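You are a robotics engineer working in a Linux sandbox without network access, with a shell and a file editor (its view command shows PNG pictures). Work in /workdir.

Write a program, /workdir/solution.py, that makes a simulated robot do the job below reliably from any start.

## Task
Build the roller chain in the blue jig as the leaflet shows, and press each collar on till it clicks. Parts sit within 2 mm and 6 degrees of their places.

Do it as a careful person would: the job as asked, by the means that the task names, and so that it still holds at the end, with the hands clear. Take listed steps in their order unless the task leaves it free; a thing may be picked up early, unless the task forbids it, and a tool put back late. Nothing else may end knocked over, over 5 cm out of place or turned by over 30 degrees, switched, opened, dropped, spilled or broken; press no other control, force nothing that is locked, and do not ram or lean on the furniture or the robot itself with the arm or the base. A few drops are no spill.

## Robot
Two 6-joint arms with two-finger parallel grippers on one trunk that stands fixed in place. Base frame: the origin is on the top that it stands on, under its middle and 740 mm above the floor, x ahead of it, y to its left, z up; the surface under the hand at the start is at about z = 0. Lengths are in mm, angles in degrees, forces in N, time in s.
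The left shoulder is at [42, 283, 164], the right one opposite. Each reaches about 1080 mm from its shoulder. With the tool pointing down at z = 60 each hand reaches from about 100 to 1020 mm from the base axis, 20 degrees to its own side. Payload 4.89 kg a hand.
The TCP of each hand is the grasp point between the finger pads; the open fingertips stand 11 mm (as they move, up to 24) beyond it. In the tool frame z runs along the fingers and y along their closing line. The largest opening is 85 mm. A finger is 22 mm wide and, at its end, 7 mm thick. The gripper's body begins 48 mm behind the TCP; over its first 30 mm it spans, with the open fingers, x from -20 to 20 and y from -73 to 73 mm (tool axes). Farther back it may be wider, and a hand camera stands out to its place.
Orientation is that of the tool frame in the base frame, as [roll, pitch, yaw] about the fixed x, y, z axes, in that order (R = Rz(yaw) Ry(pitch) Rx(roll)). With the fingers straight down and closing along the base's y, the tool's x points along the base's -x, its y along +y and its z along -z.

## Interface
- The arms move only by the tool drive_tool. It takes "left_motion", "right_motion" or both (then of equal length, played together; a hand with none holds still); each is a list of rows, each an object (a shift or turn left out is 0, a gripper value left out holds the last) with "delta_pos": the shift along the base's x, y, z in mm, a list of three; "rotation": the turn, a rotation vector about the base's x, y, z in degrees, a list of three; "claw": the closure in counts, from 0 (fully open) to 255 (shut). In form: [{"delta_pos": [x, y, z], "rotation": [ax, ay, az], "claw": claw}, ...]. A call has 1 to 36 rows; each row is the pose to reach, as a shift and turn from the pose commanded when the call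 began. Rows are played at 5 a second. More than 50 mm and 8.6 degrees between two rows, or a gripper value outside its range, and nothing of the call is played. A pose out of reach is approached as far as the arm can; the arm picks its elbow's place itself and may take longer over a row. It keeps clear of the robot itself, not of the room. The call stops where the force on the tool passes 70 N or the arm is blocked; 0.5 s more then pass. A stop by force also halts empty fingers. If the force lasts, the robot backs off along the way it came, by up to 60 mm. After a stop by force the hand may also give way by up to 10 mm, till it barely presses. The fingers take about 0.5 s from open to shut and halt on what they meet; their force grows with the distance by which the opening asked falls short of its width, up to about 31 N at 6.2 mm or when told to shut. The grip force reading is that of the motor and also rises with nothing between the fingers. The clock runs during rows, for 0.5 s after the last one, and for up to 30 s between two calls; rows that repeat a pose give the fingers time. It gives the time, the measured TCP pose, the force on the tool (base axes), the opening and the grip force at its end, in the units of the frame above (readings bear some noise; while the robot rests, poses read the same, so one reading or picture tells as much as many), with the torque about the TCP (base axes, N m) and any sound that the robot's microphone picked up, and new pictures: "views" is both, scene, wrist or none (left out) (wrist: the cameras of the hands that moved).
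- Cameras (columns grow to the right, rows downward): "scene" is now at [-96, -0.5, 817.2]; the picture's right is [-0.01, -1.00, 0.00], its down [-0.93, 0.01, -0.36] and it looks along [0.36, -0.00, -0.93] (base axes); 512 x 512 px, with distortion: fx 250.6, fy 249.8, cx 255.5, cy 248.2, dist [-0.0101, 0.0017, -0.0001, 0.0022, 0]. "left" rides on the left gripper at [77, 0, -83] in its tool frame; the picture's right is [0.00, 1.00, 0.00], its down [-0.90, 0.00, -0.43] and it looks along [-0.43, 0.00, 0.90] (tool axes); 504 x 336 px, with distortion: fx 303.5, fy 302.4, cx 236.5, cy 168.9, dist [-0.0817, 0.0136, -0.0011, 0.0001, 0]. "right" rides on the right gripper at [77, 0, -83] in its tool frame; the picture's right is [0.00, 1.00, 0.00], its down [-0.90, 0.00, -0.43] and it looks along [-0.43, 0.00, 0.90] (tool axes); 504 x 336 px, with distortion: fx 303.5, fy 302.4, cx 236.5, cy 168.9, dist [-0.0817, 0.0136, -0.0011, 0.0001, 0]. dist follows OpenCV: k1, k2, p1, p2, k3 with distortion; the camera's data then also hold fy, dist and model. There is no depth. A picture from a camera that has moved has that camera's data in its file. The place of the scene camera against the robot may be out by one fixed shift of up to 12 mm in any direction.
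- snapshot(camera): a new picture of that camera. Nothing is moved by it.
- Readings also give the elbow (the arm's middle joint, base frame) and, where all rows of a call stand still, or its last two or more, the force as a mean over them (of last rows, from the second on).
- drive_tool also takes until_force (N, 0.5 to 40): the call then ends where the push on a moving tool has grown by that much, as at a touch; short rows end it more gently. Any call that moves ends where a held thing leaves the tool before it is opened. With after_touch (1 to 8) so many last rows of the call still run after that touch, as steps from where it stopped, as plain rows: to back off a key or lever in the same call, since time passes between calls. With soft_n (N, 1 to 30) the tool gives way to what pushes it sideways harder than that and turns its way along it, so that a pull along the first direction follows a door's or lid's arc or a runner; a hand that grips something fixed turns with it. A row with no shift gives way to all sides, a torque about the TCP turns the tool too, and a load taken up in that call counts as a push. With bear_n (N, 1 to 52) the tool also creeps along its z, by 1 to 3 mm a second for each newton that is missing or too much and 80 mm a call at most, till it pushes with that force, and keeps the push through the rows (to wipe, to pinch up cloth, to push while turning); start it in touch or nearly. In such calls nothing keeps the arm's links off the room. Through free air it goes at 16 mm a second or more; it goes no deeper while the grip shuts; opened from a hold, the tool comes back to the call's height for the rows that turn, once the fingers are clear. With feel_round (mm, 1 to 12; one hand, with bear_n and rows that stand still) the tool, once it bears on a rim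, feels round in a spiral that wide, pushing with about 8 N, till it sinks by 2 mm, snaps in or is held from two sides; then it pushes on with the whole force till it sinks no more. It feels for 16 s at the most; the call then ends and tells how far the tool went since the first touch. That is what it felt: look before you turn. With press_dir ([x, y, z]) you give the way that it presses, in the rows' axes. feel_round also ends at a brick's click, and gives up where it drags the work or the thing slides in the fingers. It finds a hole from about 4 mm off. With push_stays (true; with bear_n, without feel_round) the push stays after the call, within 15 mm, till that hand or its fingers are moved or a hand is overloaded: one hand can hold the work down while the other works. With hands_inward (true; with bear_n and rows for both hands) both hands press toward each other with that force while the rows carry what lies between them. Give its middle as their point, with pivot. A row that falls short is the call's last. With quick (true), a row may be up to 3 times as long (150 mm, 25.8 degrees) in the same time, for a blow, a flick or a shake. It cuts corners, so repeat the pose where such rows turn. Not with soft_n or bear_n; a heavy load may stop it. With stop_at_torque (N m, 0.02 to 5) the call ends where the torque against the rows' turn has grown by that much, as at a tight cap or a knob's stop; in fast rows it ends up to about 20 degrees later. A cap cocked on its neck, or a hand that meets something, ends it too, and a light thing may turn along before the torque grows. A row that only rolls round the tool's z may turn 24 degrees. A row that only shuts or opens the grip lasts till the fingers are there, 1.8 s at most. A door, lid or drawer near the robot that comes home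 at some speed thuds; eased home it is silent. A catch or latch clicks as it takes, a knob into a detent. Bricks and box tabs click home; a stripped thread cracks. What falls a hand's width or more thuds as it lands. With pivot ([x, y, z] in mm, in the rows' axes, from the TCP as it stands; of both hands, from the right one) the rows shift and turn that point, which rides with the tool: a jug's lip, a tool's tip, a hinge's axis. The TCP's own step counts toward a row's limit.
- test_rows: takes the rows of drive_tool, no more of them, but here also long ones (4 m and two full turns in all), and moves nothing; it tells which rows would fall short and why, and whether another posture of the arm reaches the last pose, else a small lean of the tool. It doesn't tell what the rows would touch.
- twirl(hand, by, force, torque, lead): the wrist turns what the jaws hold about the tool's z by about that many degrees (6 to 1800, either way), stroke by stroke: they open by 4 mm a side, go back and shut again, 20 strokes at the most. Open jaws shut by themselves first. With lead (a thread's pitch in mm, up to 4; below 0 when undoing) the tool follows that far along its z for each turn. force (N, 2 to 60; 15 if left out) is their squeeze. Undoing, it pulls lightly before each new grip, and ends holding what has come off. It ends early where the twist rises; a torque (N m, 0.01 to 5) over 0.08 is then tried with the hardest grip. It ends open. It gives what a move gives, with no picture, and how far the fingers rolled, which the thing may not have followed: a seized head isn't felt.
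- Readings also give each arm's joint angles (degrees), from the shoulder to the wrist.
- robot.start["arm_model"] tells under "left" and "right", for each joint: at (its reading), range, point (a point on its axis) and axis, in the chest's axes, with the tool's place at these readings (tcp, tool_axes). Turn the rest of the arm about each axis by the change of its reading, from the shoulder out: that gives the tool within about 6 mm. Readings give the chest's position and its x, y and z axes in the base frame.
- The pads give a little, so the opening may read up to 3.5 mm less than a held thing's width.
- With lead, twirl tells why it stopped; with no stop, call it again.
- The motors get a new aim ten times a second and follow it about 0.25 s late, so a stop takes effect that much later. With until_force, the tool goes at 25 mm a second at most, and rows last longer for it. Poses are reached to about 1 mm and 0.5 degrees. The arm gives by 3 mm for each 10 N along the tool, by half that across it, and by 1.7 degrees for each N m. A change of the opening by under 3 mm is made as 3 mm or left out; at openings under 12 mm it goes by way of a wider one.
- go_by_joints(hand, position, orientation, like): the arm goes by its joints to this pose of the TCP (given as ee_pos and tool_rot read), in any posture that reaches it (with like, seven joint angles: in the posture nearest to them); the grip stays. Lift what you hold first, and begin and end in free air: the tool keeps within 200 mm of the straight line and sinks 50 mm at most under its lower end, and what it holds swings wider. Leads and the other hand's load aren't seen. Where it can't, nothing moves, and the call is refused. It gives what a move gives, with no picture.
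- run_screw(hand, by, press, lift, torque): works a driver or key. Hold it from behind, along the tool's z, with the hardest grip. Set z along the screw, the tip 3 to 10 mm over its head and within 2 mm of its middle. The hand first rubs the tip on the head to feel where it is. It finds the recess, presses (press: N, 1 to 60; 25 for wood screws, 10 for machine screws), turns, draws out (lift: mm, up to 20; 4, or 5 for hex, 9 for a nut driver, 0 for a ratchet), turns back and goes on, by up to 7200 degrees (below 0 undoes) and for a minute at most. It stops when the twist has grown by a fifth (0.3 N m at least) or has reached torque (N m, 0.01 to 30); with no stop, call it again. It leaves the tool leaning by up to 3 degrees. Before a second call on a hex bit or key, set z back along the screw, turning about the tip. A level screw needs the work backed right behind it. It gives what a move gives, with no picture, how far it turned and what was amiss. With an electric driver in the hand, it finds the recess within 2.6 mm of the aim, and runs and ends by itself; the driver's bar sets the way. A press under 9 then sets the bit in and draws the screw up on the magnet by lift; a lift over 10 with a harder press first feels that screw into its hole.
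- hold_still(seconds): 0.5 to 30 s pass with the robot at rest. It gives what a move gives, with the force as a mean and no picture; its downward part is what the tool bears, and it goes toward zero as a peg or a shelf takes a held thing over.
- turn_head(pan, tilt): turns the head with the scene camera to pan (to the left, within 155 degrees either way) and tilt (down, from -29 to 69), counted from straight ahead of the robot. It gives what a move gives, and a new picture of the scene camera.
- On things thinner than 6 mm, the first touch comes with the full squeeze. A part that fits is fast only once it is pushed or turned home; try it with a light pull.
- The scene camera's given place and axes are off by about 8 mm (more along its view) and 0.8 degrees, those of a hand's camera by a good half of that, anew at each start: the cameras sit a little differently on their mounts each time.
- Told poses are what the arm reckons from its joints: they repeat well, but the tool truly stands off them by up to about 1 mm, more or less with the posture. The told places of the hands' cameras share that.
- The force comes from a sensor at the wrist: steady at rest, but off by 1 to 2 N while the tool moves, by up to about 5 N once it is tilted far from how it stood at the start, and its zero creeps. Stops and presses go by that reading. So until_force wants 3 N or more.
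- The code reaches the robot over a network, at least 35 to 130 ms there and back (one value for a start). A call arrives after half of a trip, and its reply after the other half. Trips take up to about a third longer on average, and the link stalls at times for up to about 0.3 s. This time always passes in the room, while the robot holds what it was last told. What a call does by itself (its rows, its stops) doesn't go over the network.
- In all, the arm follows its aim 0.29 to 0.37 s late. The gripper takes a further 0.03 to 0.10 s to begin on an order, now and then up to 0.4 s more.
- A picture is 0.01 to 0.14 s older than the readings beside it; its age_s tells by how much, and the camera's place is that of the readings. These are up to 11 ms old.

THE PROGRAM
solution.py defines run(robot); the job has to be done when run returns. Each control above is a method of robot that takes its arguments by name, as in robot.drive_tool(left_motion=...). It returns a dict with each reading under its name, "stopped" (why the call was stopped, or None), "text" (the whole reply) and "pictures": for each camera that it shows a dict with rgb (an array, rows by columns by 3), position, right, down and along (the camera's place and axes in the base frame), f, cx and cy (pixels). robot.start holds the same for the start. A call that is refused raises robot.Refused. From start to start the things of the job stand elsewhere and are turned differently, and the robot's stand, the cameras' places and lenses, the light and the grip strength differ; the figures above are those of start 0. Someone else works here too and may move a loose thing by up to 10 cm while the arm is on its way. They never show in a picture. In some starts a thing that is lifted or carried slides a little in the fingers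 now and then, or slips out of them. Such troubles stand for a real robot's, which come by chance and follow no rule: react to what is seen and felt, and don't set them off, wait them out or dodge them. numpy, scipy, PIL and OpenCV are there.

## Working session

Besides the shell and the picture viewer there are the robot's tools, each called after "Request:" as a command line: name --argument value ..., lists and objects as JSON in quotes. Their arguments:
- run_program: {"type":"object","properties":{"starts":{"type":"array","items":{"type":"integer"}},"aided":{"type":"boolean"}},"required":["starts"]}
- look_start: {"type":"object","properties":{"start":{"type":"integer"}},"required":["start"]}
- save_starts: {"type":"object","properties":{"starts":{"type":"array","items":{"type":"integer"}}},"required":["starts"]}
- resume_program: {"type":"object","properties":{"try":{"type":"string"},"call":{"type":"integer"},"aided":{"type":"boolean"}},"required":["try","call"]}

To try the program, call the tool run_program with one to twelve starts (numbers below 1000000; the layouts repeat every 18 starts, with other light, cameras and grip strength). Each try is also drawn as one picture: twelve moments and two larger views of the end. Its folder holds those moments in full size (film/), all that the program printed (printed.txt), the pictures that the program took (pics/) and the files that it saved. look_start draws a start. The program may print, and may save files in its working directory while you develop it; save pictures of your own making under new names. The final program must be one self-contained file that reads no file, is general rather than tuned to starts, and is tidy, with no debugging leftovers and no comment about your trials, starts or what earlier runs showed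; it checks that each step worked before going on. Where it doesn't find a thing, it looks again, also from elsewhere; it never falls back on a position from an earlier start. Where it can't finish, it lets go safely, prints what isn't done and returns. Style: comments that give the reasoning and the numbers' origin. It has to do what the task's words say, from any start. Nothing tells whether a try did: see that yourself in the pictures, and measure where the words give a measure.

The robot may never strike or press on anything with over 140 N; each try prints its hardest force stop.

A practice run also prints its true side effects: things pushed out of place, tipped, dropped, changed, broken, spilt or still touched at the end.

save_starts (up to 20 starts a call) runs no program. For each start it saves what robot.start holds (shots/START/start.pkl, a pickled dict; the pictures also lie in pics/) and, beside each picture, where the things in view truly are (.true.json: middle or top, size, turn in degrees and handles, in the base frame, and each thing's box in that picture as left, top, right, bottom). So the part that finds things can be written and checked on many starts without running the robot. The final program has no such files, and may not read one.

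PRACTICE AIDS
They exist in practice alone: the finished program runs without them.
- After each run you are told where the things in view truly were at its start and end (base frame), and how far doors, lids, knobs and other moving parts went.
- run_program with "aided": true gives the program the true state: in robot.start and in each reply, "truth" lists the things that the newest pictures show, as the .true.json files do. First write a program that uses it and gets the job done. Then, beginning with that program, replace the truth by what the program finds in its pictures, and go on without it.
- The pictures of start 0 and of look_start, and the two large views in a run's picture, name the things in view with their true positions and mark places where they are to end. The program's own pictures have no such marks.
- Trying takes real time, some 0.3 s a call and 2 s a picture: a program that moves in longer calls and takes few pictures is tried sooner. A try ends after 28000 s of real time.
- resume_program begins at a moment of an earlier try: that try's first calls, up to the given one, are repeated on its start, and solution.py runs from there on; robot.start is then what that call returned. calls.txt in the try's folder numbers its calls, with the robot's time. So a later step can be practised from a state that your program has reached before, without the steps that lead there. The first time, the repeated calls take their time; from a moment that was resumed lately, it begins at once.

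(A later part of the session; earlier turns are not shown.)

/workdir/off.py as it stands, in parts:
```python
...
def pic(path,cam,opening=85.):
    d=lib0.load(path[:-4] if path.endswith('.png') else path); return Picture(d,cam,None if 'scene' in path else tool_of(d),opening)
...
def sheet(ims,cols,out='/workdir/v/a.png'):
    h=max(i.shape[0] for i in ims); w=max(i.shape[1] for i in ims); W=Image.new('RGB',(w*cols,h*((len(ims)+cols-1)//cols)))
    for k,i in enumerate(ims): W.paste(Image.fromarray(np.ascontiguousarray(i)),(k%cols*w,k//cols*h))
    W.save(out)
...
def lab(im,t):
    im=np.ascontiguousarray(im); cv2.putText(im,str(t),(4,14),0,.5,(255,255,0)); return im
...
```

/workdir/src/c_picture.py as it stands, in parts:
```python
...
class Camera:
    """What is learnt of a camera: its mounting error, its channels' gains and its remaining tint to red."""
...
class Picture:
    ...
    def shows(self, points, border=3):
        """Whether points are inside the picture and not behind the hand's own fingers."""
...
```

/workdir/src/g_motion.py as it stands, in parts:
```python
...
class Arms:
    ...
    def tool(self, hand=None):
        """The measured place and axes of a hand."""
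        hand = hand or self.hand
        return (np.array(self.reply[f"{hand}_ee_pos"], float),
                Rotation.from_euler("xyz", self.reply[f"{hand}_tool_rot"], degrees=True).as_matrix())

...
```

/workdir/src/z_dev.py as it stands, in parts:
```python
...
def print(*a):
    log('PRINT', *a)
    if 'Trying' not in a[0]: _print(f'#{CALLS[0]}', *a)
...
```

View /workdir/v/a.png

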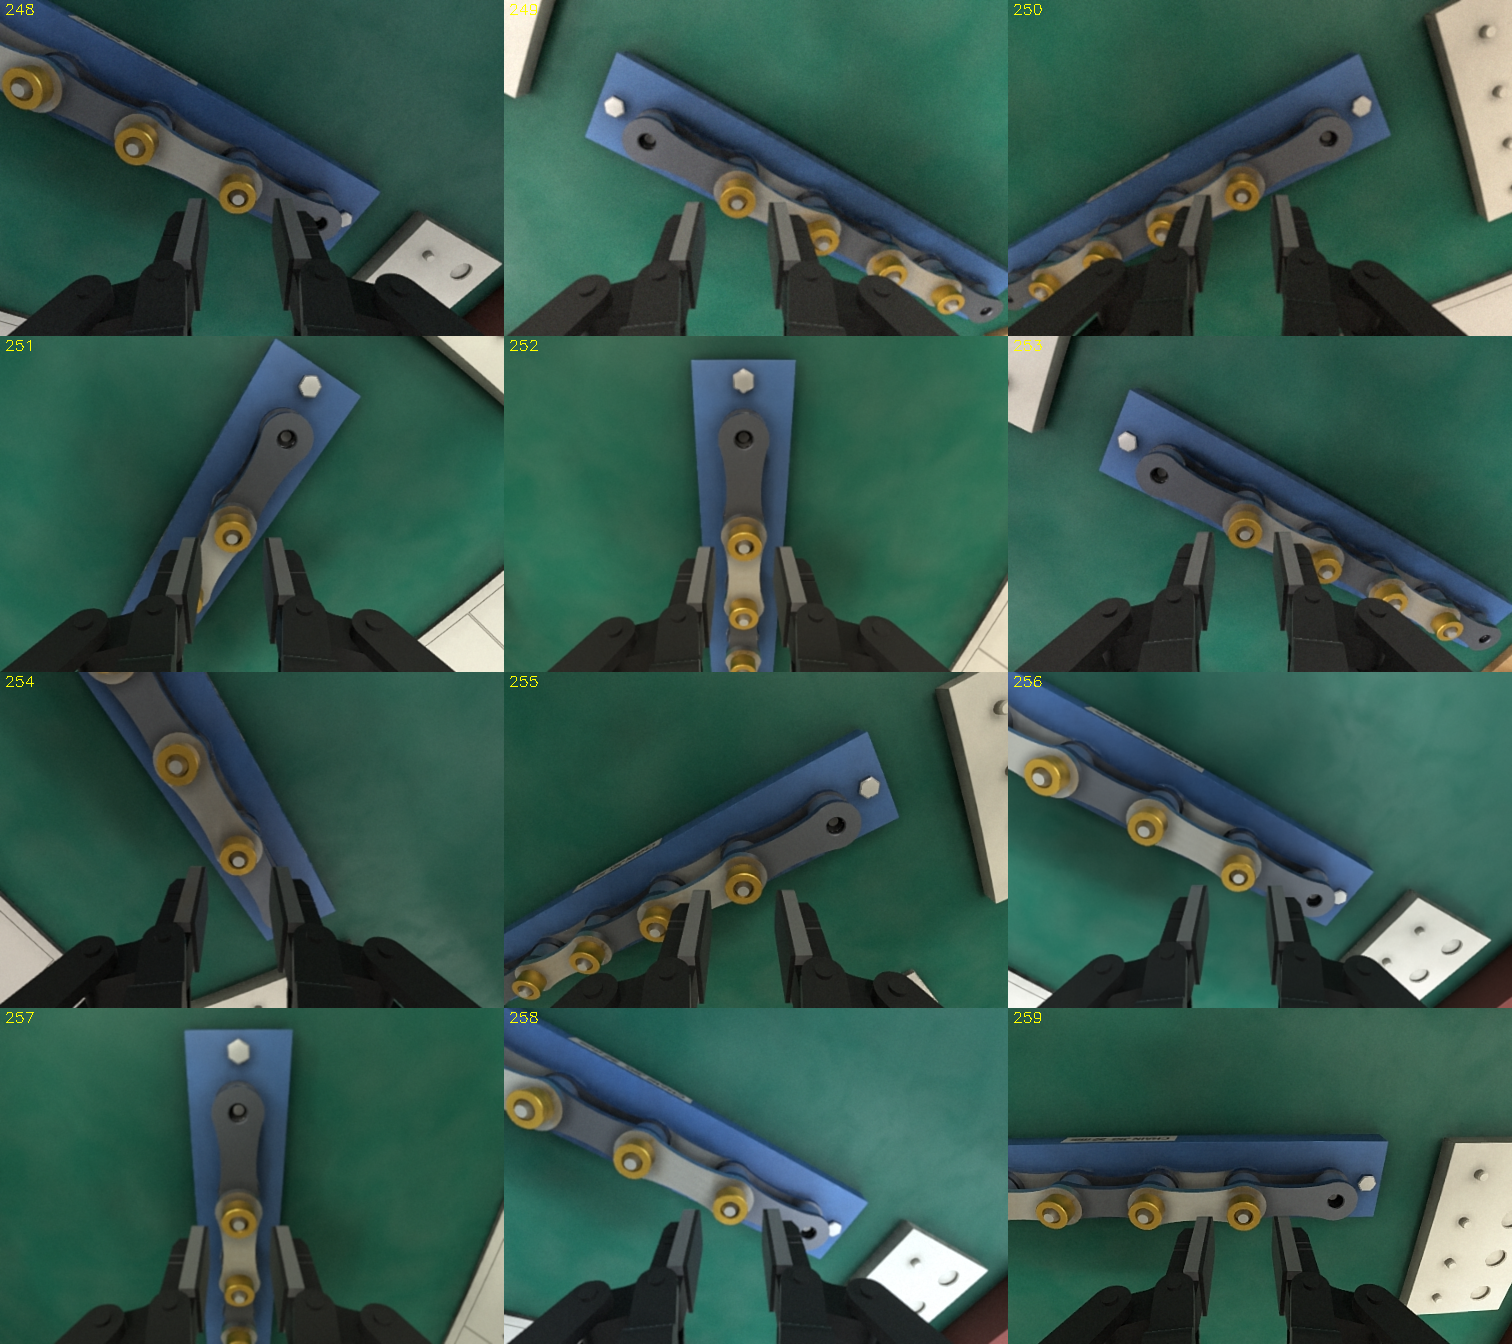

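View /workdir/v/b.png

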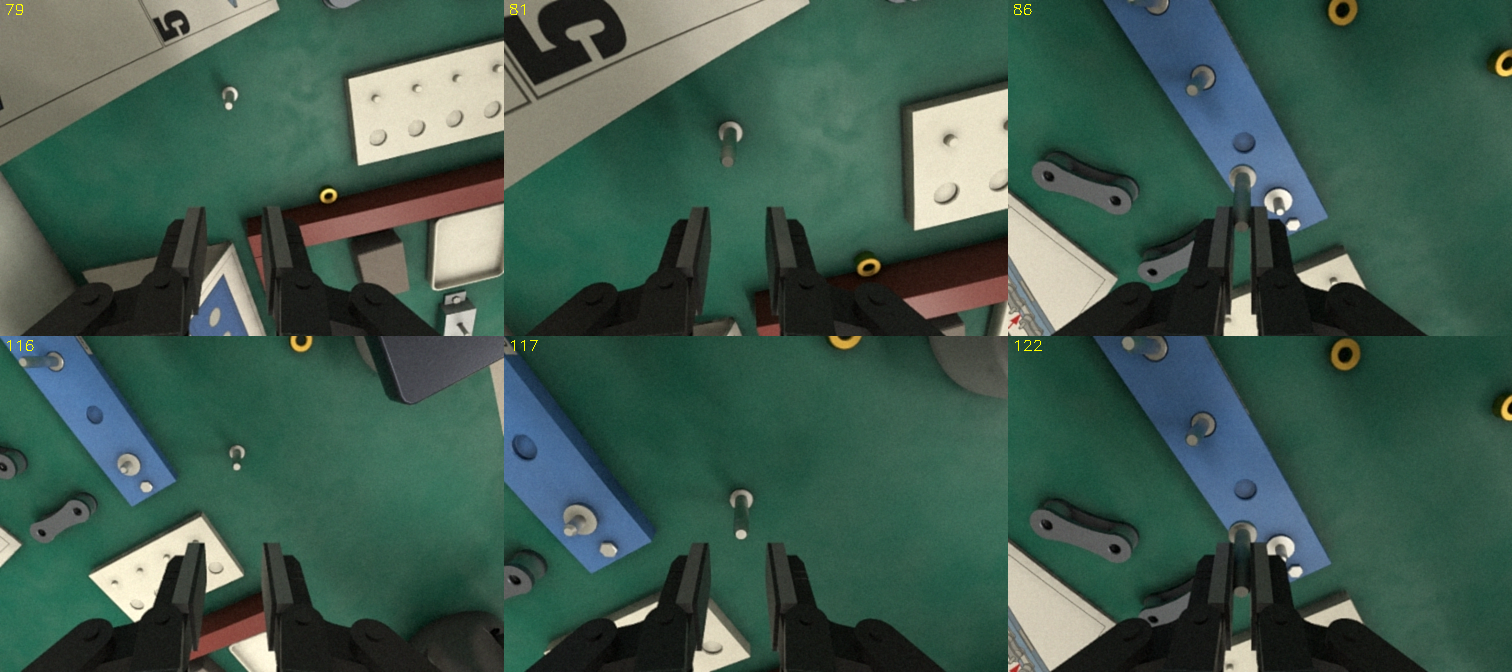

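Request:
run_program --starts '[260,261,262,263,264,265,273,275,278,281,283,287]'

```text
start 260: the program ran to its end; ended at 678 s after 249 calls; force stops 0; side effects: none; picture: runs/050_start260/film.png
truly, at the start (base frame, mm): chain pin middle [183.0, -94.0, 22.0], turned 82.0 degrees; outer plate middle [246.0, -360.0, 18.0], turned -63.0 degrees; chain pin middle [166.0, 186.0, 22.0], turned -65.0 degrees; outer plate middle [285.0, -340.0, 18.0], turned -63.0 degrees; chain pin middle [388.0, 109.0, 22.0], turned -142.0 degrees; outer plate middle [324.0, -320.0, 18.0], turned -63.0 degrees; chain pin middle [405.0, 269.0, 22.0], turned 86.0 degrees; outer plate middle [364.0, -300.0, 18.0], turned -63.0 degrees; roller link middle [501.0, 233.0, 10.0], turned 77.0 degrees; roller link middle [365.0, -39.0, 10.0], turned 79.0 degrees; roller link middle [187.0, 0.0, 10.0], turned -112.0 degrees; collar middle [394.0, 62.0, 5.0], turned 128.0 degrees; collar middle [96.0, 100.0, 5.0], turned -116.0 degrees; collar middle [193.0, 79.0, 5.0], turned 7.0 degrees; collar middle [279.0, 237.0, 17.0], turned -3.0 degrees; plate rest middle [305.0, -330.0, 8.0], turned -63.0 degrees
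truly, at the end (base frame, mm): chain pin middle [265.0, 35.0, 32.0], turned 80.0 degrees; outer plate middle [265.0, 10.0, 40.0], turned -90.0 degrees; outer plate middle [265.0, -90.0, 16.0], turned -90.0 degrees; chain pin middle [265.0, -65.0, 32.0], turned -142.0 degrees; outer plate middle [265.0, 10.0, 16.0], turned -90.0 degrees; chain pin middle [265.0, -15.0, 32.0], turned 85.0 degrees; outer plate middle [265.0, -91.0, 40.0], turned -90.0 degrees; roller link middle [265.0, -140.0, 28.0], turned 90.0 degrees; roller link middle [265.0, -41.0, 28.0], turned 90.0 degrees; roller link middle [265.0, 60.0, 28.0], turned -90.0 degrees; collar middle [265.0, -65.0, 47.0], turned 131.0 degrees; collar middle [265.0, -15.0, 47.0], turned -131.0 degrees; collar middle [265.0, -115.0, 47.0], turned 7.0 degrees; collar middle [265.0, 35.0, 47.0], turned -43.0 degrees
Trying again, as the part slipped out of the fingers.
Trying again, as the part slipped out of the fingers.
Trying again, as the collar isn't where it was.
The chain is built, and every collar clicked.

start 261: the program ran to its end; ended at 676 s after 234 calls; force stops 0; side effects: none; picture: runs/050_start261/film.png
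truly, at the start (base frame, mm): outer plate middle [259.0, -285.0, 18.0], turned -90.0 degrees; chain pin middle [310.0, -119.0, 22.0], turned -23.0 degrees; outer plate middle [303.0, -285.0, 18.0], turned -90.0 degrees; outer plate middle [347.0, -285.0, 18.0], turned -90.0 degrees; chain pin middle [391.0, 4.0, 22.0], turned -159.0 degrees; outer plate middle [391.0, -285.0, 18.0], turned -90.0 degrees; roller link middle [366.0, -157.0, 10.0], turned 1.0 degrees; roller link middle [298.0, -398.0, 10.0], turned 145.0 degrees; roller link middle [189.0, -285.0, 10.0], turned 51.0 degrees; collar middle [271.0, -84.0, 19.0], turned -73.0 degrees; plate rest middle [325.0, -285.0, 8.0], turned -90.0 degrees; leaflet middle [570.0, -87.0, 133.0], turned -79.0 degrees; white pin board middle [315.0, 205.0, 9.0], turned -90.0 degrees
truly, at the end (base frame, mm): chain pin middle [265.0, -65.0, 32.0], turned 78.0 degrees; outer plate middle [265.0, 10.0, 40.0], turned -90.0 degrees; chain pin middle [265.0, 35.0, 32.0], turned -23.0 degrees; outer plate middle [265.0, -90.0, 40.0], turned -90.0 degrees; chain pin middle [265.0, -15.0, 32.0], turned -14.0 degrees; outer plate middle [265.0, -90.0, 16.0], turned -90.0 degrees; chain pin middle [265.0, -115.0, 32.0], turned -173.0 degrees; outer plate middle [265.0, 10.0, 16.0], turned -90.0 degrees; roller link middle [265.0, -140.0, 28.0], turned 90.0 degrees; roller link middle [265.0, -40.0, 28.0], turned 90.0 degrees; roller link middle [265.0, 60.0, 28.0], turned 90.0 degrees; collar middle [265.0, -65.0, 47.0], turned 45.0 degrees; collar middle [265.0, -115.0, 47.0], turned -73.0 degrees; collar middle [265.0, 35.0, 47.0], turned 58.0 degrees; collar middle [265.0, -15.0, 47.0], turned 78.0 degrees
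Trying again, as the pin isn't where it was.
Trying again, as the part slipped out of the fingers.
The chain is built, and every collar clicked.

start 262: the program ran to its end; ended at 655 s after 248 calls; force stops 0; side effects: none; picture: runs/050_start262/film.png
truly, at the start (base frame, mm): chain pin middle [372.0, -32.0, 22.0], turned -43.0 degrees; outer plate middle [225.0, -428.0, 18.0], turned -75.0 degrees; chain pin middle [324.0, -76.0, 22.0], turned -143.0 degrees; outer plate middle [268.0, -416.0, 18.0], turned -75.0 degrees; chain pin middle [170.0, 192.0, 22.0], turned -96.0 degrees; outer plate middle [310.0, -405.0, 18.0], turned -75.0 degrees; chain pin middle [129.0, 32.0, 22.0], turned -16.0 degrees; outer plate middle [353.0, -393.0, 18.0], turned -75.0 degrees; roller link middle [328.0, -162.0, 10.0], turned 78.0 degrees; roller link middle [79.0, -89.0, 10.0], turned -139.0 degrees; roller link middle [402.0, -226.0, 10.0], turned 121.0 degrees; collar middle [165.0, 94.0, 5.0], turned 11.0 degrees; collar middle [393.0, -94.0, 5.0], turned -178.0 degrees; collar middle [255.0, -159.0, 19.0], turned 96.0 degrees; collar middle [258.0, -239.0, 19.0], turned 70.0 degrees; leaflet middle [586.0, -139.0, 133.0], turned -88.0 degrees
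truly, at the end (base frame, mm): outer plate middle [265.0, -90.0, 40.0], turned -90.0 degrees; chain pin middle [265.0, -165.0, 32.0], turned -144.0 degrees; outer plate middle [265.0, -190.0, 40.0], turned -90.0 degrees; chain pin middle [265.0, -65.0, 32.0], turned -96.0 degrees; outer plate middle [265.0, -90.0, 16.0], turned -90.0 degrees; chain pin middle [265.0, -115.0, 32.0], turned -1.0 degrees; outer plate middle [265.0, -190.0, 16.0], turned -90.0 degrees; roller link middle [265.0, -140.0, 28.0], turned 90.0 degrees; roller link middle [265.0, -40.0, 28.0], turned -90.0 degrees; roller link middle [266.0, -240.0, 28.0], turned 90.0 degrees; collar middle [265.0, -65.0, 47.0], turned 11.0 degrees; collar middle [265.0, -115.0, 47.0], turned -178.0 degrees; collar middle [265.0, -215.0, 47.0], turned 101.0 degrees; collar middle [265.0, -165.0, 47.0], turned 71.0 degrees
Trying again, as the part slipped out of the fingers.
The chain is built, and every collar clicked.

start 263: the program ran to its end; ended at 996 s after 343 calls; force stops 0; side effects: none; picture: runs/050_start263/film.png
truly, at the start (base frame, mm): chain pin middle [317.0, -145.0, 22.0], turned -41.0 degrees; outer plate middle [244.0, -561.0, 18.0], turned -71.0 degrees; chain pin middle [93.0, -43.0, 22.0], turned 105.0 degrees; outer plate middle [286.0, -546.0, 18.0], turned -71.0 degrees; chain pin middle [154.0, -18.0, 22.0], turned 12.0 degrees; outer plate middle [327.0, -532.0, 18.0], turned -71.0 degrees; chain pin middle [498.0, 12.0, 22.0], turned 93.0 degrees; outer plate middle [369.0, -517.0, 18.0], turned -71.0 degrees; roller link middle [365.0, -224.0, 10.0], turned -161.0 degrees; roller link middle [44.0, -132.0, 10.0], turned -142.0 degrees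; roller link middle [170.0, -356.0, 10.0], turned -90.0 degrees; collar middle [263.0, -155.0, 19.0], turned 116.0 degrees; collar middle [174.0, -211.0, 5.0], turned 110.0 degrees; collar middle [240.0, -265.0, 19.0], turned -177.0 degrees; white pin board middle [315.0, 5.0, 9.0], turned -90.0 degrees; leaflet middle [556.0, -291.0, 133.0], turned -86.0 degrees
truly, at the end (base frame, mm): outer plate middle [265.0, -190.0, 40.0], turned -90.0 degrees; chain pin middle [265.0, -165.0, 32.0], turned 120.0 degrees; outer plate middle [265.0, -190.0, 16.0], turned -90.0 degrees; chain pin middle [265.0, -265.0, 32.0], turned 12.0 degrees; outer plate middle [265.0, -290.0, 16.0], turned -90.0 degrees; chain pin middle [265.0, -215.0, 32.0], turned 93.0 degrees; outer plate middle [265.0, -290.0, 40.0], turned -91.0 degrees; roller link middle [265.0, -340.0, 28.0], turned -90.0 degrees; roller link middle [265.0, -240.0, 28.0], turned -91.0 degrees; roller link middle [265.0, -140.0, 28.0], turned -90.0 degrees; collar middle [265.0, -165.0, 47.0], turned 103.0 degrees; collar middle [265.0, -265.0, 47.0], turned 117.0 degrees; collar middle [265.0, -215.0, 47.0], turned 109.0 degrees; collar middle [265.0, -315.0, 47.0], turned 159.0 degrees
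Trying again, as the part slipped out of the fingers.
Trying again, as the part slipped out of the fingers.
Trying again, as the part slipped out of the fingers.
Trying again, as the part slipped out of the fingers.
Trying again, as the part slipped out of the fingers.
Trying again, as the collar isn't on its seat.
The chain is built, and every collar clicked.

start 264: the program ran to its end; ended at 615 s after 232 calls; force stops 0; side effects: none; picture: runs/050_start264/film.png
truly, at the start (base frame, mm): chain pin middle [322.0, -120.0, 22.0], turned -129.0 degrees; chain pin middle [415.0, 125.0, 22.0], turned -79.0 degrees; outer plate middle [207.0, -303.0, 18.0], turned -100.0 degrees; chain pin middle [263.0, 78.0, 22.0], turned 54.0 degrees; outer plate middle [251.0, -310.0, 18.0], turned -100.0 degrees; chain pin middle [300.0, 20.0, 22.0], turned 22.0 degrees; outer plate middle [294.0, -317.0, 18.0], turned -100.0 degrees; roller link middle [162.0, -25.0, 10.0], turned 16.0 degrees; roller link middle [392.0, -188.0, 10.0], turned 98.0 degrees; roller link middle [198.0, 62.0, 10.0], turned -173.0 degrees; collar middle [210.0, -128.0, 5.0], turned -167.0 degrees; collar middle [196.0, -217.0, 5.0], turned -89.0 degrees; collar middle [377.0, -92.0, 5.0], turned -106.0 degrees; leaflet middle [575.0, -91.0, 133.0], turned -85.0 degrees; plate rest middle [229.0, -306.0, 8.0], turned -100.0 degrees; white pin board middle [315.0, 155.0, 9.0], turned -90.0 degrees
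truly, at the end (base frame, mm): chain pin middle [265.0, -115.0, 32.0], turned -128.0 degrees; outer plate middle [266.0, -40.0, 40.0], turned -90.0 degrees; chain pin middle [265.0, -165.0, 32.0], turned -79.0 degrees; outer plate middle [265.0, -140.0, 40.0], turned -90.0 degrees; chain pin middle [266.0, -15.0, 32.0], turned 56.0 degrees; outer plate middle [265.0, -140.0, 16.0], turned -90.0 degrees; chain pin middle [265.0, -65.0, 32.0], turned 22.0 degrees; outer plate middle [265.0, -40.0, 16.0], turned -90.0 degrees; roller link middle [265.0, 10.0, 28.0], turned 91.0 degrees; roller link middle [265.0, -190.0, 28.0], turned 90.0 degrees; roller link middle [265.0, -90.0, 28.0], turned -90.0 degrees; collar middle [266.0, -15.0, 47.0], turned 178.0 degrees; collar middle [265.0, -165.0, 47.0], turned 67.0 degrees; collar middle [265.0, -115.0, 47.0], turned -89.0 degrees; collar middle [265.0, -65.0, 47.0], turned -106.0 degrees
The chain is built, and every collar clicked.

start 265: the program ran to its end; ended at 753 s after 242 calls; force stops 0; side effects: none; picture: runs/050_start265/film.png
truly, at the start (base frame, mm): chain pin middle [252.0, 275.0, 22.0], turned -16.0 degrees; outer plate middle [209.0, -299.0, 18.0], turned -76.0 degrees; outer plate middle [251.0, -288.0, 18.0], turned -76.0 degrees; chain pin middle [402.0, 198.0, 22.0], turned -9.0 degrees; outer plate middle [294.0, -277.0, 18.0], turned -76.0 degrees; chain pin middle [46.0, 235.0, 22.0], turned -53.0 degrees; outer plate middle [336.0, -266.0, 18.0], turned -76.0 degrees; roller link middle [138.0, -29.0, 10.0], turned 177.0 degrees; roller link middle [339.0, -60.0, 10.0], turned -30.0 degrees; roller link middle [109.0, -119.0, 10.0], turned 166.0 degrees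; leaflet middle [512.0, -124.0, 133.0], turned -88.0 degrees; leaflet middle [579.0, 520.0, 133.0], turned -90.0 degrees; sanding pad middle [325.0, 385.0, 13.0]; white pin board middle [263.0, 192.0, 9.0], turned -88.0 degrees; case lid middle [325.0, 505.0, 17.0], turned -90.0 degrees; dish middle [218.0, 390.0, 8.0], turned -90.0 degrees
truly, at the end (base frame, mm): chain pin middle [215.0, 35.0, 32.0], turned -17.0 degrees; outer plate middle [215.0, 10.0, 40.0], turned -90.0 degrees; chain pin middle [215.0, -65.0, 32.0], turned 97.0 degrees; outer plate middle [216.0, -90.0, 40.0], turned -90.0 degrees; outer plate middle [215.0, 10.0, 16.0], turned -90.0 degrees; chain pin middle [215.0, -15.0, 32.0], turned -39.0 degrees; outer plate middle [215.0, -90.0, 16.0], turned -90.0 degrees; roller link middle [215.0, 60.0, 28.0], turned -90.0 degrees; roller link middle [215.0, -40.0, 28.0], turned -90.0 degrees; roller link middle [215.0, -140.0, 28.0], turned 90.0 degrees; collar middle [215.0, 35.0, 47.0], turned 18.0 degrees; collar middle [215.0, -15.0, 47.0], turned -22.0 degrees; collar middle [215.0, -115.0, 47.0], turned 119.0 degrees; collar middle [215.0, -65.0, 47.0], turned -19.0 degrees
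The chain is built, and every collar clicked.

start 273: the program ran to its end; ended at 683 s after 249 calls; force stops 0; side effects: none; picture: runs/050_start273/film.png
truly, at the start (base frame, mm): chain pin middle [326.0, -172.0, 22.0], turned 95.0 degrees; outer plate middle [258.0, -380.0, 18.0], turned -90.0 degrees; chain pin middle [387.0, -198.0, 22.0], turned -119.0 degrees; outer plate middle [302.0, -380.0, 18.0], turned -90.0 degrees; outer plate middle [346.0, -380.0, 18.0], turned -90.0 degrees; roller link middle [383.0, -94.0, 10.0], turned -53.0 degrees; roller link middle [177.0, -251.0, 10.0], turned 45.0 degrees; roller link middle [363.0, -5.0, 10.0], turned -1.0 degrees; leaflet middle [564.0, -195.0, 133.0], turned -81.0 degrees; plate rest middle [280.0, -380.0, 8.0], turned -90.0 degrees; white pin board middle [315.0, 105.0, 9.0], turned -90.0 degrees; leaflet middle [629.0, 420.0, 133.0], turned -90.0 degrees; sanding pad middle [375.0, 285.0, 13.0]
truly, at the end (base frame, mm): chain pin middle [265.0, -65.0, 32.0], turned -17.0 degrees; outer plate middle [265.0, -90.0, 40.0], turned -90.0 degrees; chain pin middle [265.0, -215.0, 32.0], turned 80.0 degrees; outer plate middle [266.0, -190.0, 16.0], turned -90.0 degrees; chain pin middle [265.0, -165.0, 32.0], turned -88.0 degrees; outer plate middle [265.0, -90.0, 16.0], turned -90.0 degrees; chain pin middle [265.0, -115.0, 32.0], turned -123.0 degrees; outer plate middle [265.0, -190.0, 40.0], turned -90.0 degrees; roller link middle [265.0, -240.0, 28.0], turned -90.0 degrees; roller link middle [265.0, -40.0, 28.0], turned 90.0 degrees; roller link middle [266.0, -140.0, 28.0], turned 90.0 degrees; collar middle [265.0, -165.0, 47.0], turned 83.0 degrees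; collar middle [265.0, -115.0, 47.0], turned -49.0 degrees; collar middle [265.0, -65.0, 47.0], turned -116.0 degrees; collar middle [265.0, -215.0, 47.0], turned 71.0 degrees
Trying again, as the plate isn't where it was.
Trying again, as the part slipped out of the fingers.
The chain is built, and every collar clicked.

start 275: the program ran to its end; ended at 672 s after 244 calls; force stops 0; side effects: none; picture: runs/050_start275/film.png
truly, at the start (base frame, mm): outer plate middle [275.0, -406.0, 18.0], turned -100.0 degrees; chain pin middle [472.0, 61.0, 22.0], turned -54.0 degrees; outer plate middle [318.0, -414.0, 18.0], turned -100.0 degrees; outer plate middle [361.0, -421.0, 18.0], turned -100.0 degrees; roller link middle [350.0, 11.0, 10.0], turned 154.0 degrees; roller link middle [68.0, -83.0, 10.0], turned -129.0 degrees; roller link middle [373.0, -147.0, 10.0], turned -10.0 degrees; leaflet middle [550.0, -198.0, 133.0], turned -88.0 degrees; plate rest middle [296.0, -410.0, 8.0], turned -100.0 degrees; white pin board middle [315.0, 105.0, 9.0], turned -90.0 degrees
truly, at the end (base frame, mm): outer plate middle [265.0, -90.0, 40.0], turned -90.0 degrees; chain pin middle [265.0, -165.0, 32.0], turned 144.0 degrees; outer plate middle [265.0, -190.0, 40.0], turned -90.0 degrees; chain pin middle [265.0, -65.0, 32.0], turned -54.0 degrees; outer plate middle [265.0, -90.0, 16.0], turned -90.0 degrees; chain pin middle [265.0, -115.0, 32.0], turned -126.0 degrees; outer plate middle [265.0, -190.0, 16.0], turned -90.0 degrees; roller link middle [265.0, -240.0, 28.0], turned 90.0 degrees; roller link middle [265.0, -40.0, 28.0], turned -90.0 degrees; roller link middle [265.0, -140.0, 28.0], turned -90.0 degrees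; collar middle [265.0, -215.0, 47.0], turned -71.0 degrees; collar middle [265.0, -65.0, 47.0], turned -136.0 degrees; collar middle [265.0, -115.0, 47.0], turned 140.0 degrees; collar middle [265.0, -165.0, 47.0], turned -134.0 degrees
The chain is built, and every collar clicked.

start 278: the program ran to its end; ended at 624 s after 246 calls; force stops 0; side effects: none; picture: runs/050_start278/film.png
truly, at the start (base frame, mm): chain pin middle [183.0, -94.0, 22.0], turned 82.0 degrees; outer plate middle [246.0, -360.0, 18.0], turned -63.0 degrees; chain pin middle [166.0, 186.0, 22.0], turned -65.0 degrees; outer plate middle [285.0, -340.0, 18.0], turned -63.0 degrees; chain pin middle [388.0, 109.0, 22.0], turned -142.0 degrees; outer plate middle [324.0, -320.0, 18.0], turned -63.0 degrees; chain pin middle [405.0, 268.0, 22.0], turned 86.0 degrees; outer plate middle [363.0, -300.0, 18.0], turned -63.0 degrees; roller link middle [501.0, 233.0, 10.0], turned 77.0 degrees; roller link middle [365.0, -39.0, 10.0], turned 79.0 degrees; roller link middle [187.0, 0.0, 10.0], turned -112.0 degrees; collar middle [96.0, 100.0, 5.0], turned -116.0 degrees; collar middle [193.0, 79.0, 5.0], turned 7.0 degrees; collar middle [279.0, 237.0, 17.0], turned -3.0 degrees; leaflet middle [585.0, -53.0, 133.0], turned -86.0 degrees; leaflet middle [629.0, 520.0, 133.0], turned -90.0 degrees
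truly, at the end (base frame, mm): chain pin middle [265.0, 35.0, 32.0], turned 80.0 degrees; outer plate middle [265.0, -91.0, 40.0], turned -90.0 degrees; outer plate middle [265.0, 10.0, 16.0], turned -90.0 degrees; chain pin middle [265.0, -65.0, 32.0], turned -142.0 degrees; outer plate middle [265.0, -90.0, 16.0], turned -90.0 degrees; chain pin middle [265.0, -15.0, 32.0], turned 89.0 degrees; outer plate middle [265.0, 9.0, 40.0], turned -90.0 degrees; roller link middle [265.0, 60.0, 28.0], turned 90.0 degrees; roller link middle [265.0, -41.0, 28.0], turned 90.0 degrees; roller link middle [265.0, -140.0, 28.0], turned -90.0 degrees; collar middle [265.0, -65.0, 47.0], turned 128.0 degrees; collar middle [265.0, -15.0, 47.0], turned -131.0 degrees; collar middle [265.0, -115.0, 47.0], turned 7.0 degrees; collar middle [265.0, 35.0, 47.0], turned -4.0 degrees
Trying again, as the pin wouldn't go on to its seat.
The chain is built, and every collar clicked.

start 281: the program ran to its end; ended at 881 s after 320 calls; force stops 0; side effects: none; picture: runs/050_start281/film.png
truly, at the start (base frame, mm): outer plate middle [244.0, -561.0, 18.0], turned -71.0 degrees; outer plate middle [286.0, -546.0, 18.0], turned -71.0 degrees; outer plate middle [327.0, -532.0, 18.0], turned -71.0 degrees; chain pin middle [498.0, 12.0, 22.0], turned 93.0 degrees; outer plate middle [369.0, -517.0, 18.0], turned -71.0 degrees; roller link middle [365.0, -224.0, 10.0], turned -161.0 degrees; roller link middle [44.0, -132.0, 10.0], turned -142.0 degrees; roller link middle [170.0, -356.0, 10.0], turned -90.0 degrees; leaflet middle [556.0, -291.0, 133.0], turned -86.0 degrees; plate rest middle [306.0, -539.0, 8.0], turned -71.0 degrees; white pin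 board middle [315.0, 5.0, 9.0], turned -90.0 degrees; sanding pad middle [375.0, 185.0, 13.0]
truly, at the end (base frame, mm): chain pin middle [265.0, -265.0, 32.0], turned -42.0 degrees; outer plate middle [266.0, -190.0, 40.0], turned -90.0 degrees; chain pin middle [265.0, -165.0, 32.0], turned 106.0 degrees; outer plate middle [265.0, -290.0, 40.0], turned -90.0 degrees; chain pin middle [265.0, -215.0, 32.0], turned 95.0 degrees; outer plate middle [265.0, -190.0, 16.0], turned -90.0 degrees; roller link middle [265.0, -340.0, 28.0], turned -90.0 degrees; roller link middle [265.0, -240.0, 28.0], turned -90.0 degrees; roller link middle [265.0, -140.0, 28.0], turned -90.0 degrees; collar middle [265.0, -165.0, 47.0], turned -43.0 degrees; collar middle [265.0, -315.0, 47.0], turned 136.0 degrees; collar middle [265.0, -215.0, 47.0], turned 109.0 degrees
Trying again, as the part slipped out of the fingers.
Trying again, as the part slipped out of the fingers.
The chain is built, and every collar clicked.

start 283: the program ran to its end; ended at 656 s after 228 calls; force stops 0; side effects: none; picture: runs/050_start283/film.png
truly, at the start (base frame, mm): chain pin middle [252.0, 275.0, 22.0], turned -16.0 degrees; outer plate middle [209.0, -299.0, 18.0], turned -76.0 degrees; outer plate middle [251.0, -288.0, 18.0], turned -76.0 degrees; chain pin middle [402.0, 198.0, 22.0], turned -9.0 degrees; outer plate middle [294.0, -277.0, 18.0], turned -76.0 degrees; chain pin middle [46.0, 235.0, 22.0], turned -53.0 degrees; outer plate middle [336.0, -266.0, 18.0], turned -76.0 degrees; roller link middle [138.0, -29.0, 10.0], turned 177.0 degrees; roller link middle [339.0, -60.0, 10.0], turned -30.0 degrees; roller link middle [109.0,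 -119.0, 10.0], turned 166.0 degrees; leaflet middle [512.0, -124.0, 133.0], turned -88.0 degrees; leaflet middle [579.0, 520.0, 133.0], turned -90.0 degrees; sanding pad middle [325.0, 385.0, 13.0]; case lid middle [325.0, 505.0, 17.0], turned -90.0 degrees; white pin board middle [263.0, 192.0, 9.0], turned -88.0 degrees; dish middle [218.0, 390.0, 8.0], turned -90.0 degrees
truly, at the end (base frame, mm): chain pin middle [215.0, 35.0, 32.0], turned -16.0 degrees; outer plate middle [215.0, 10.0, 40.0], turned -90.0 degrees; outer plate middle [215.0, -90.0, 40.0], turned -90.0 degrees; outer plate middle [215.0, 10.0, 16.0], turned -90.0 degrees; outer plate middle [215.0, -90.0, 16.0], turned -90.0 degrees; roller link middle [215.0, 60.0, 28.0], turned -90.0 degrees; roller link middle [215.0, -40.0, 28.0], turned -90.0 degrees; roller link middle [215.0, -140.0, 28.0], turned 90.0 degrees; collar middle [215.0, 35.0, 47.0], turned 18.0 degrees; collar middle [215.0, -65.0, 47.0], turned 8.0 degrees; collar middle [215.0, -15.0, 47.0], turned 82.0 degrees; collar middle [215.0, -115.0, 47.0], turned -19.0 degrees
The chain is built, and every collar clicked.

start 287: the program ran to its end; ended at 665 s after 239 calls; force stops 0; side effects: none; picture: runs/050_start287/film.png
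truly, at the start (base frame, mm): chain pin middle [423.0, 179.0, 22.0], turned -98.0 degrees; outer plate middle [217.0, -297.0, 18.0], turned -70.0 degrees; outer plate middle [259.0, -282.0, 18.0], turned -70.0 degrees; outer plate middle [300.0, -267.0, 18.0], turned -70.0 degrees; outer plate middle [341.0, -251.0, 18.0], turned -70.0 degrees; roller link middle [99.0, 172.0, 10.0], turned 58.0 degrees; roller link middle [358.0, -129.0, 10.0], turned -59.0 degrees; roller link middle [407.0, -406.0, 10.0], turned -18.0 degrees; leaflet middle [553.0, -63.0, 133.0], turned -94.0 degrees; white pin board middle [315.0, 205.0, 9.0], turned -90.0 degrees; plate rest middle [279.0, -274.0, 8.0], turned -70.0 degrees; sanding pad middle [375.0, 385.0, 13.0]; leaflet middle [629.0, 520.0, 133.0], turned -90.0 degrees
truly, at the end (base frame, mm): outer plate middle [265.0, 10.0, 40.0], turned -90.0 degrees; outer plate middle [266.0, -90.0, 40.0], turned -90.0 degrees; chain pin middle [265.0, 35.0, 32.0], turned -90.0 degrees; outer plate middle [265.0, 10.0, 16.0], turned -90.0 degrees; outer plate middle [265.0, -90.0, 16.0], turned -90.0 degrees; roller link middle [265.0, -140.0, 28.0], turned 89.0 degrees; roller link middle [265.0, -40.0, 28.0], turned -90.0 degrees; roller link middle [265.0, 60.0, 28.0], turned -90.0 degrees; collar middle [265.0, -115.0, 47.0], turned -171.0 degrees; collar middle [265.0, -15.0, 47.0], turned 111.0 degrees; collar middle [265.0, -65.0, 47.0], turned 12.0 degrees; collar middle [265.0, 35.0, 47.0], turned -104.0 degrees
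The chain is built, and every collar clicked.
```

```bash
cd /workdir && python3 - <<'E'
from off import *
ims=[]
for r in sorted(glob.glob('/workdir/runs/050_*')):
    f=sorted(glob.glob(r+'/pics/*t.png'))[-1]
    ims.append(lab(np.array(Image.open(f).convert('RGB')),r[-3:]))
sheet(ims,3)
E
cmp solution.py runs/050_start287/solution.py && cmp solution.py runs/049_start248/solution.py && echo same; grep -nE "open\(|pickle|truth|^import|^from" solution.py; cat runs/049_*/printed.txt runs/050_*/printed.txt | sed 's/[0-9]\+/N/g' | sort | uniq -c | sort -rn; grep -lE "slipped|isn't on its seat" runs/049_*/printed.txt runs/050_*/printed.txt | wc -l
```

```text
same
11:import math
12:from collections import Counter
13:from contextlib import suppress
14:from copy import copy
15:from dataclasses import dataclass, replace
16:from functools import cache, cached_property
17:from itertools import combinations, pairwise, product
19:import cv2
20:import numpy as np
21:from scipy import ndimage
22:from scipy.linalg import null_space
23:from scipy.sparse.csgraph import dijkstra
24:from scipy.spatial.transform import Rotation
     24 The chain is built, and every collar clicked.
     14 Trying again, as the part slipped out of the fingers.
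      5 Trying again, as the collar isn't where it was.
      3 Trying again, as the pin isn't where it was.
      3 Trying again, as the fingers closed to N mm, not N.
      2 Trying again, as the pin wouldn't go on to its seat.
      2 Trying again, as the link isn't where it was.
      1 Trying again, as the plate isn't where it was.
      1 Trying again, as the plate isn't on its seat.
      1 Trying again, as the collar isn't on its seat.
      1 Trying again, as the collar has slid in the fingers.
8
```

View /workdir/v/a.png

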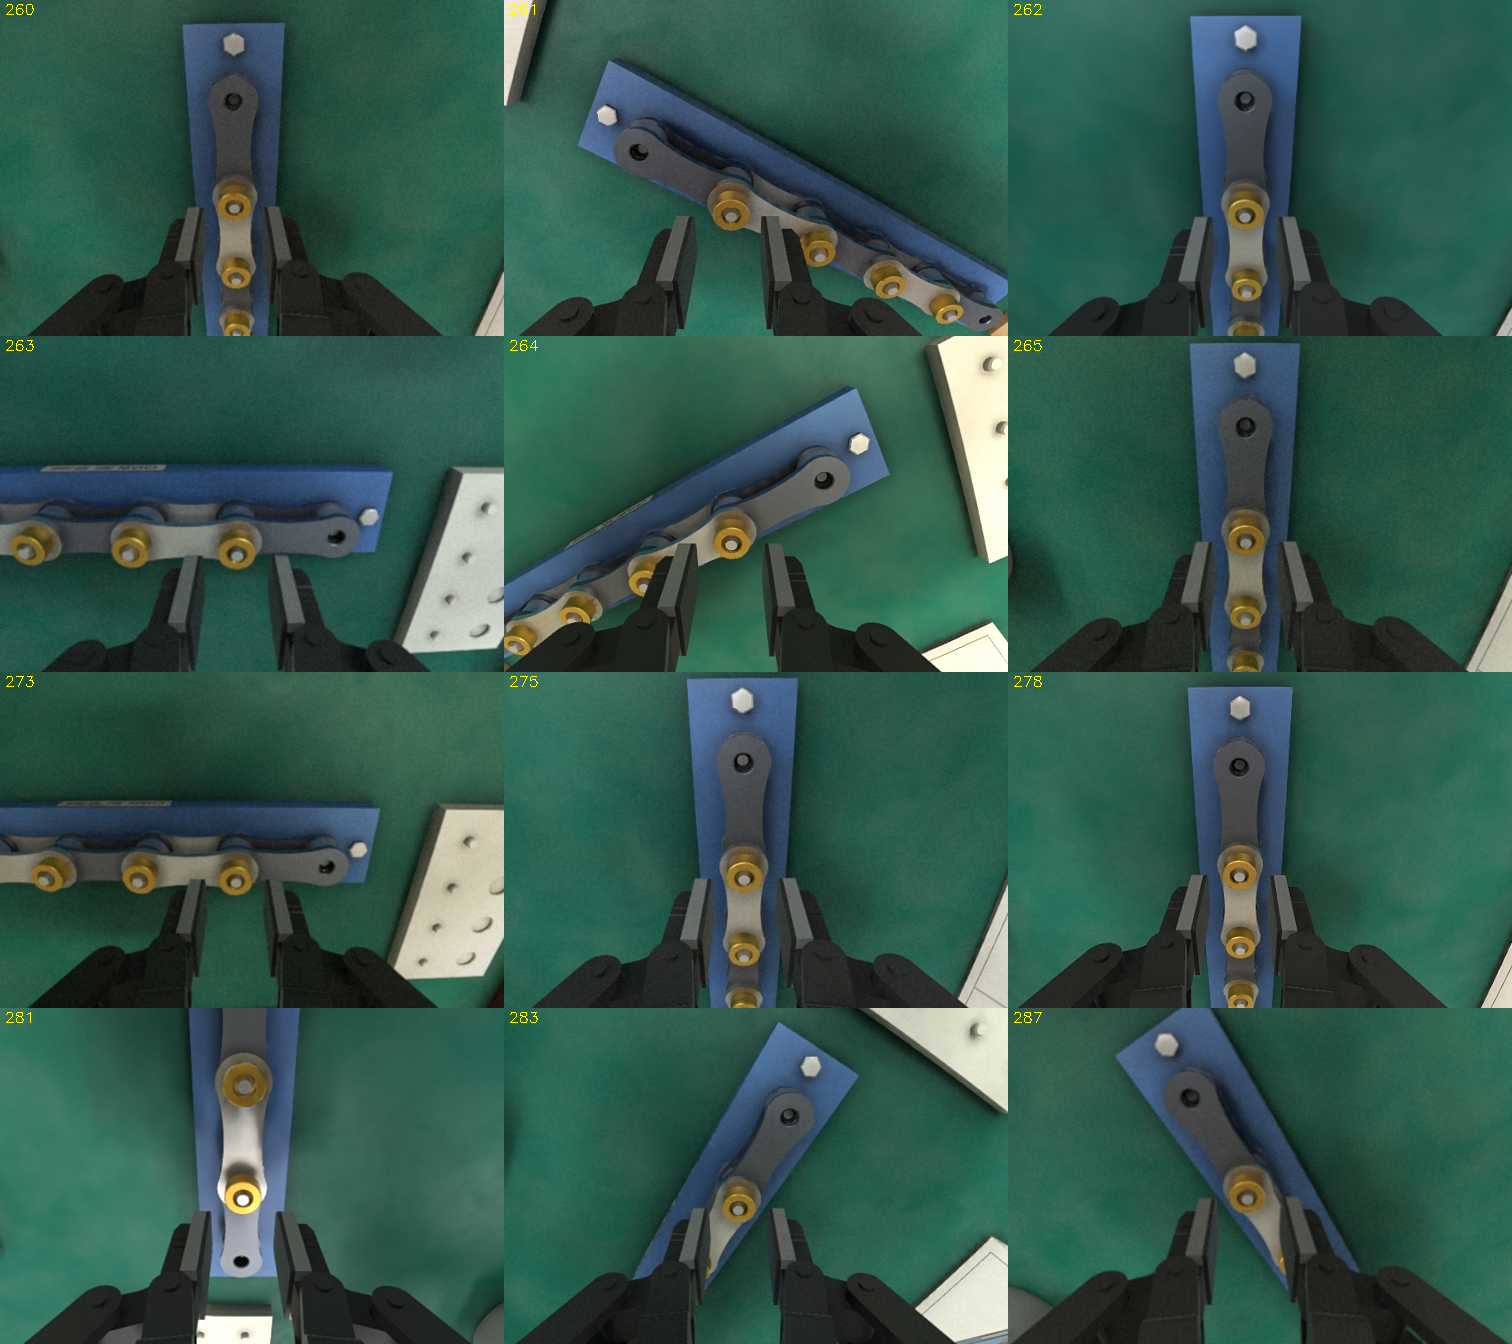

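```bash
cd /workdir && python3 - <<'E'
from off import *
ims=[]
for f in sorted(glob.glob('/workdir/runs/050_start281/pics/*t.png'))[-16:]:
    p=pic(f,Camera(),27.)
    if p.shows(np.array([[265.,-265,51]]),25)[0] and p.tool[0][2]<130: ims.append(lab(p.data['rgb'].copy(),os.path.basename(f)+str(p.tool[0].round())))
ims=ims[-2:]
last=np.array(Image.open(sorted(glob.glob('/workdir/runs/050_start281/film/*.png'))[-1]).convert('RGB')); print(last.shape)
h,w=last.shape[:2]
ims.append(cv2.resize(last[int(.40*h):int(.56*h),int(.46*w):int(.70*w)],(504,336),interpolation=cv2.INTER_CUBIC))
sheet(ims,3)
E
```

```text
(400, 640, 3)
```

View /workdir/v/a.png

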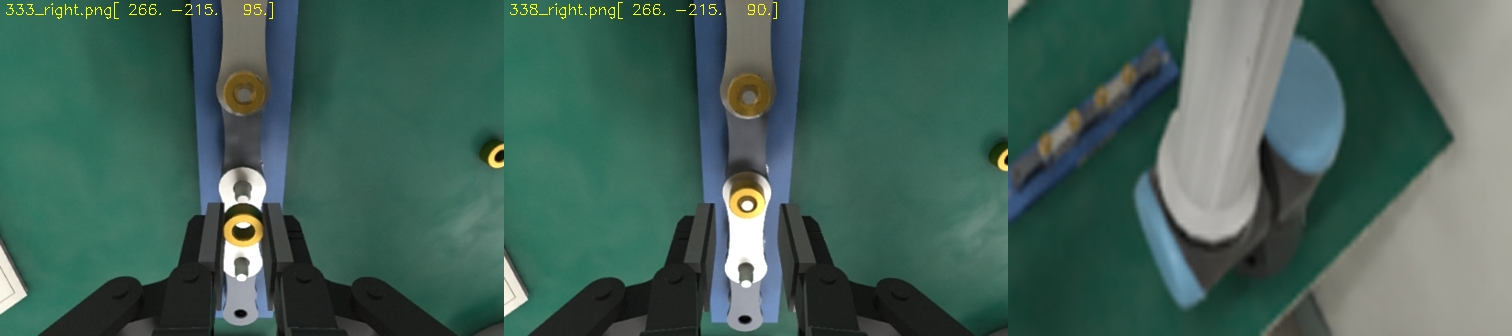

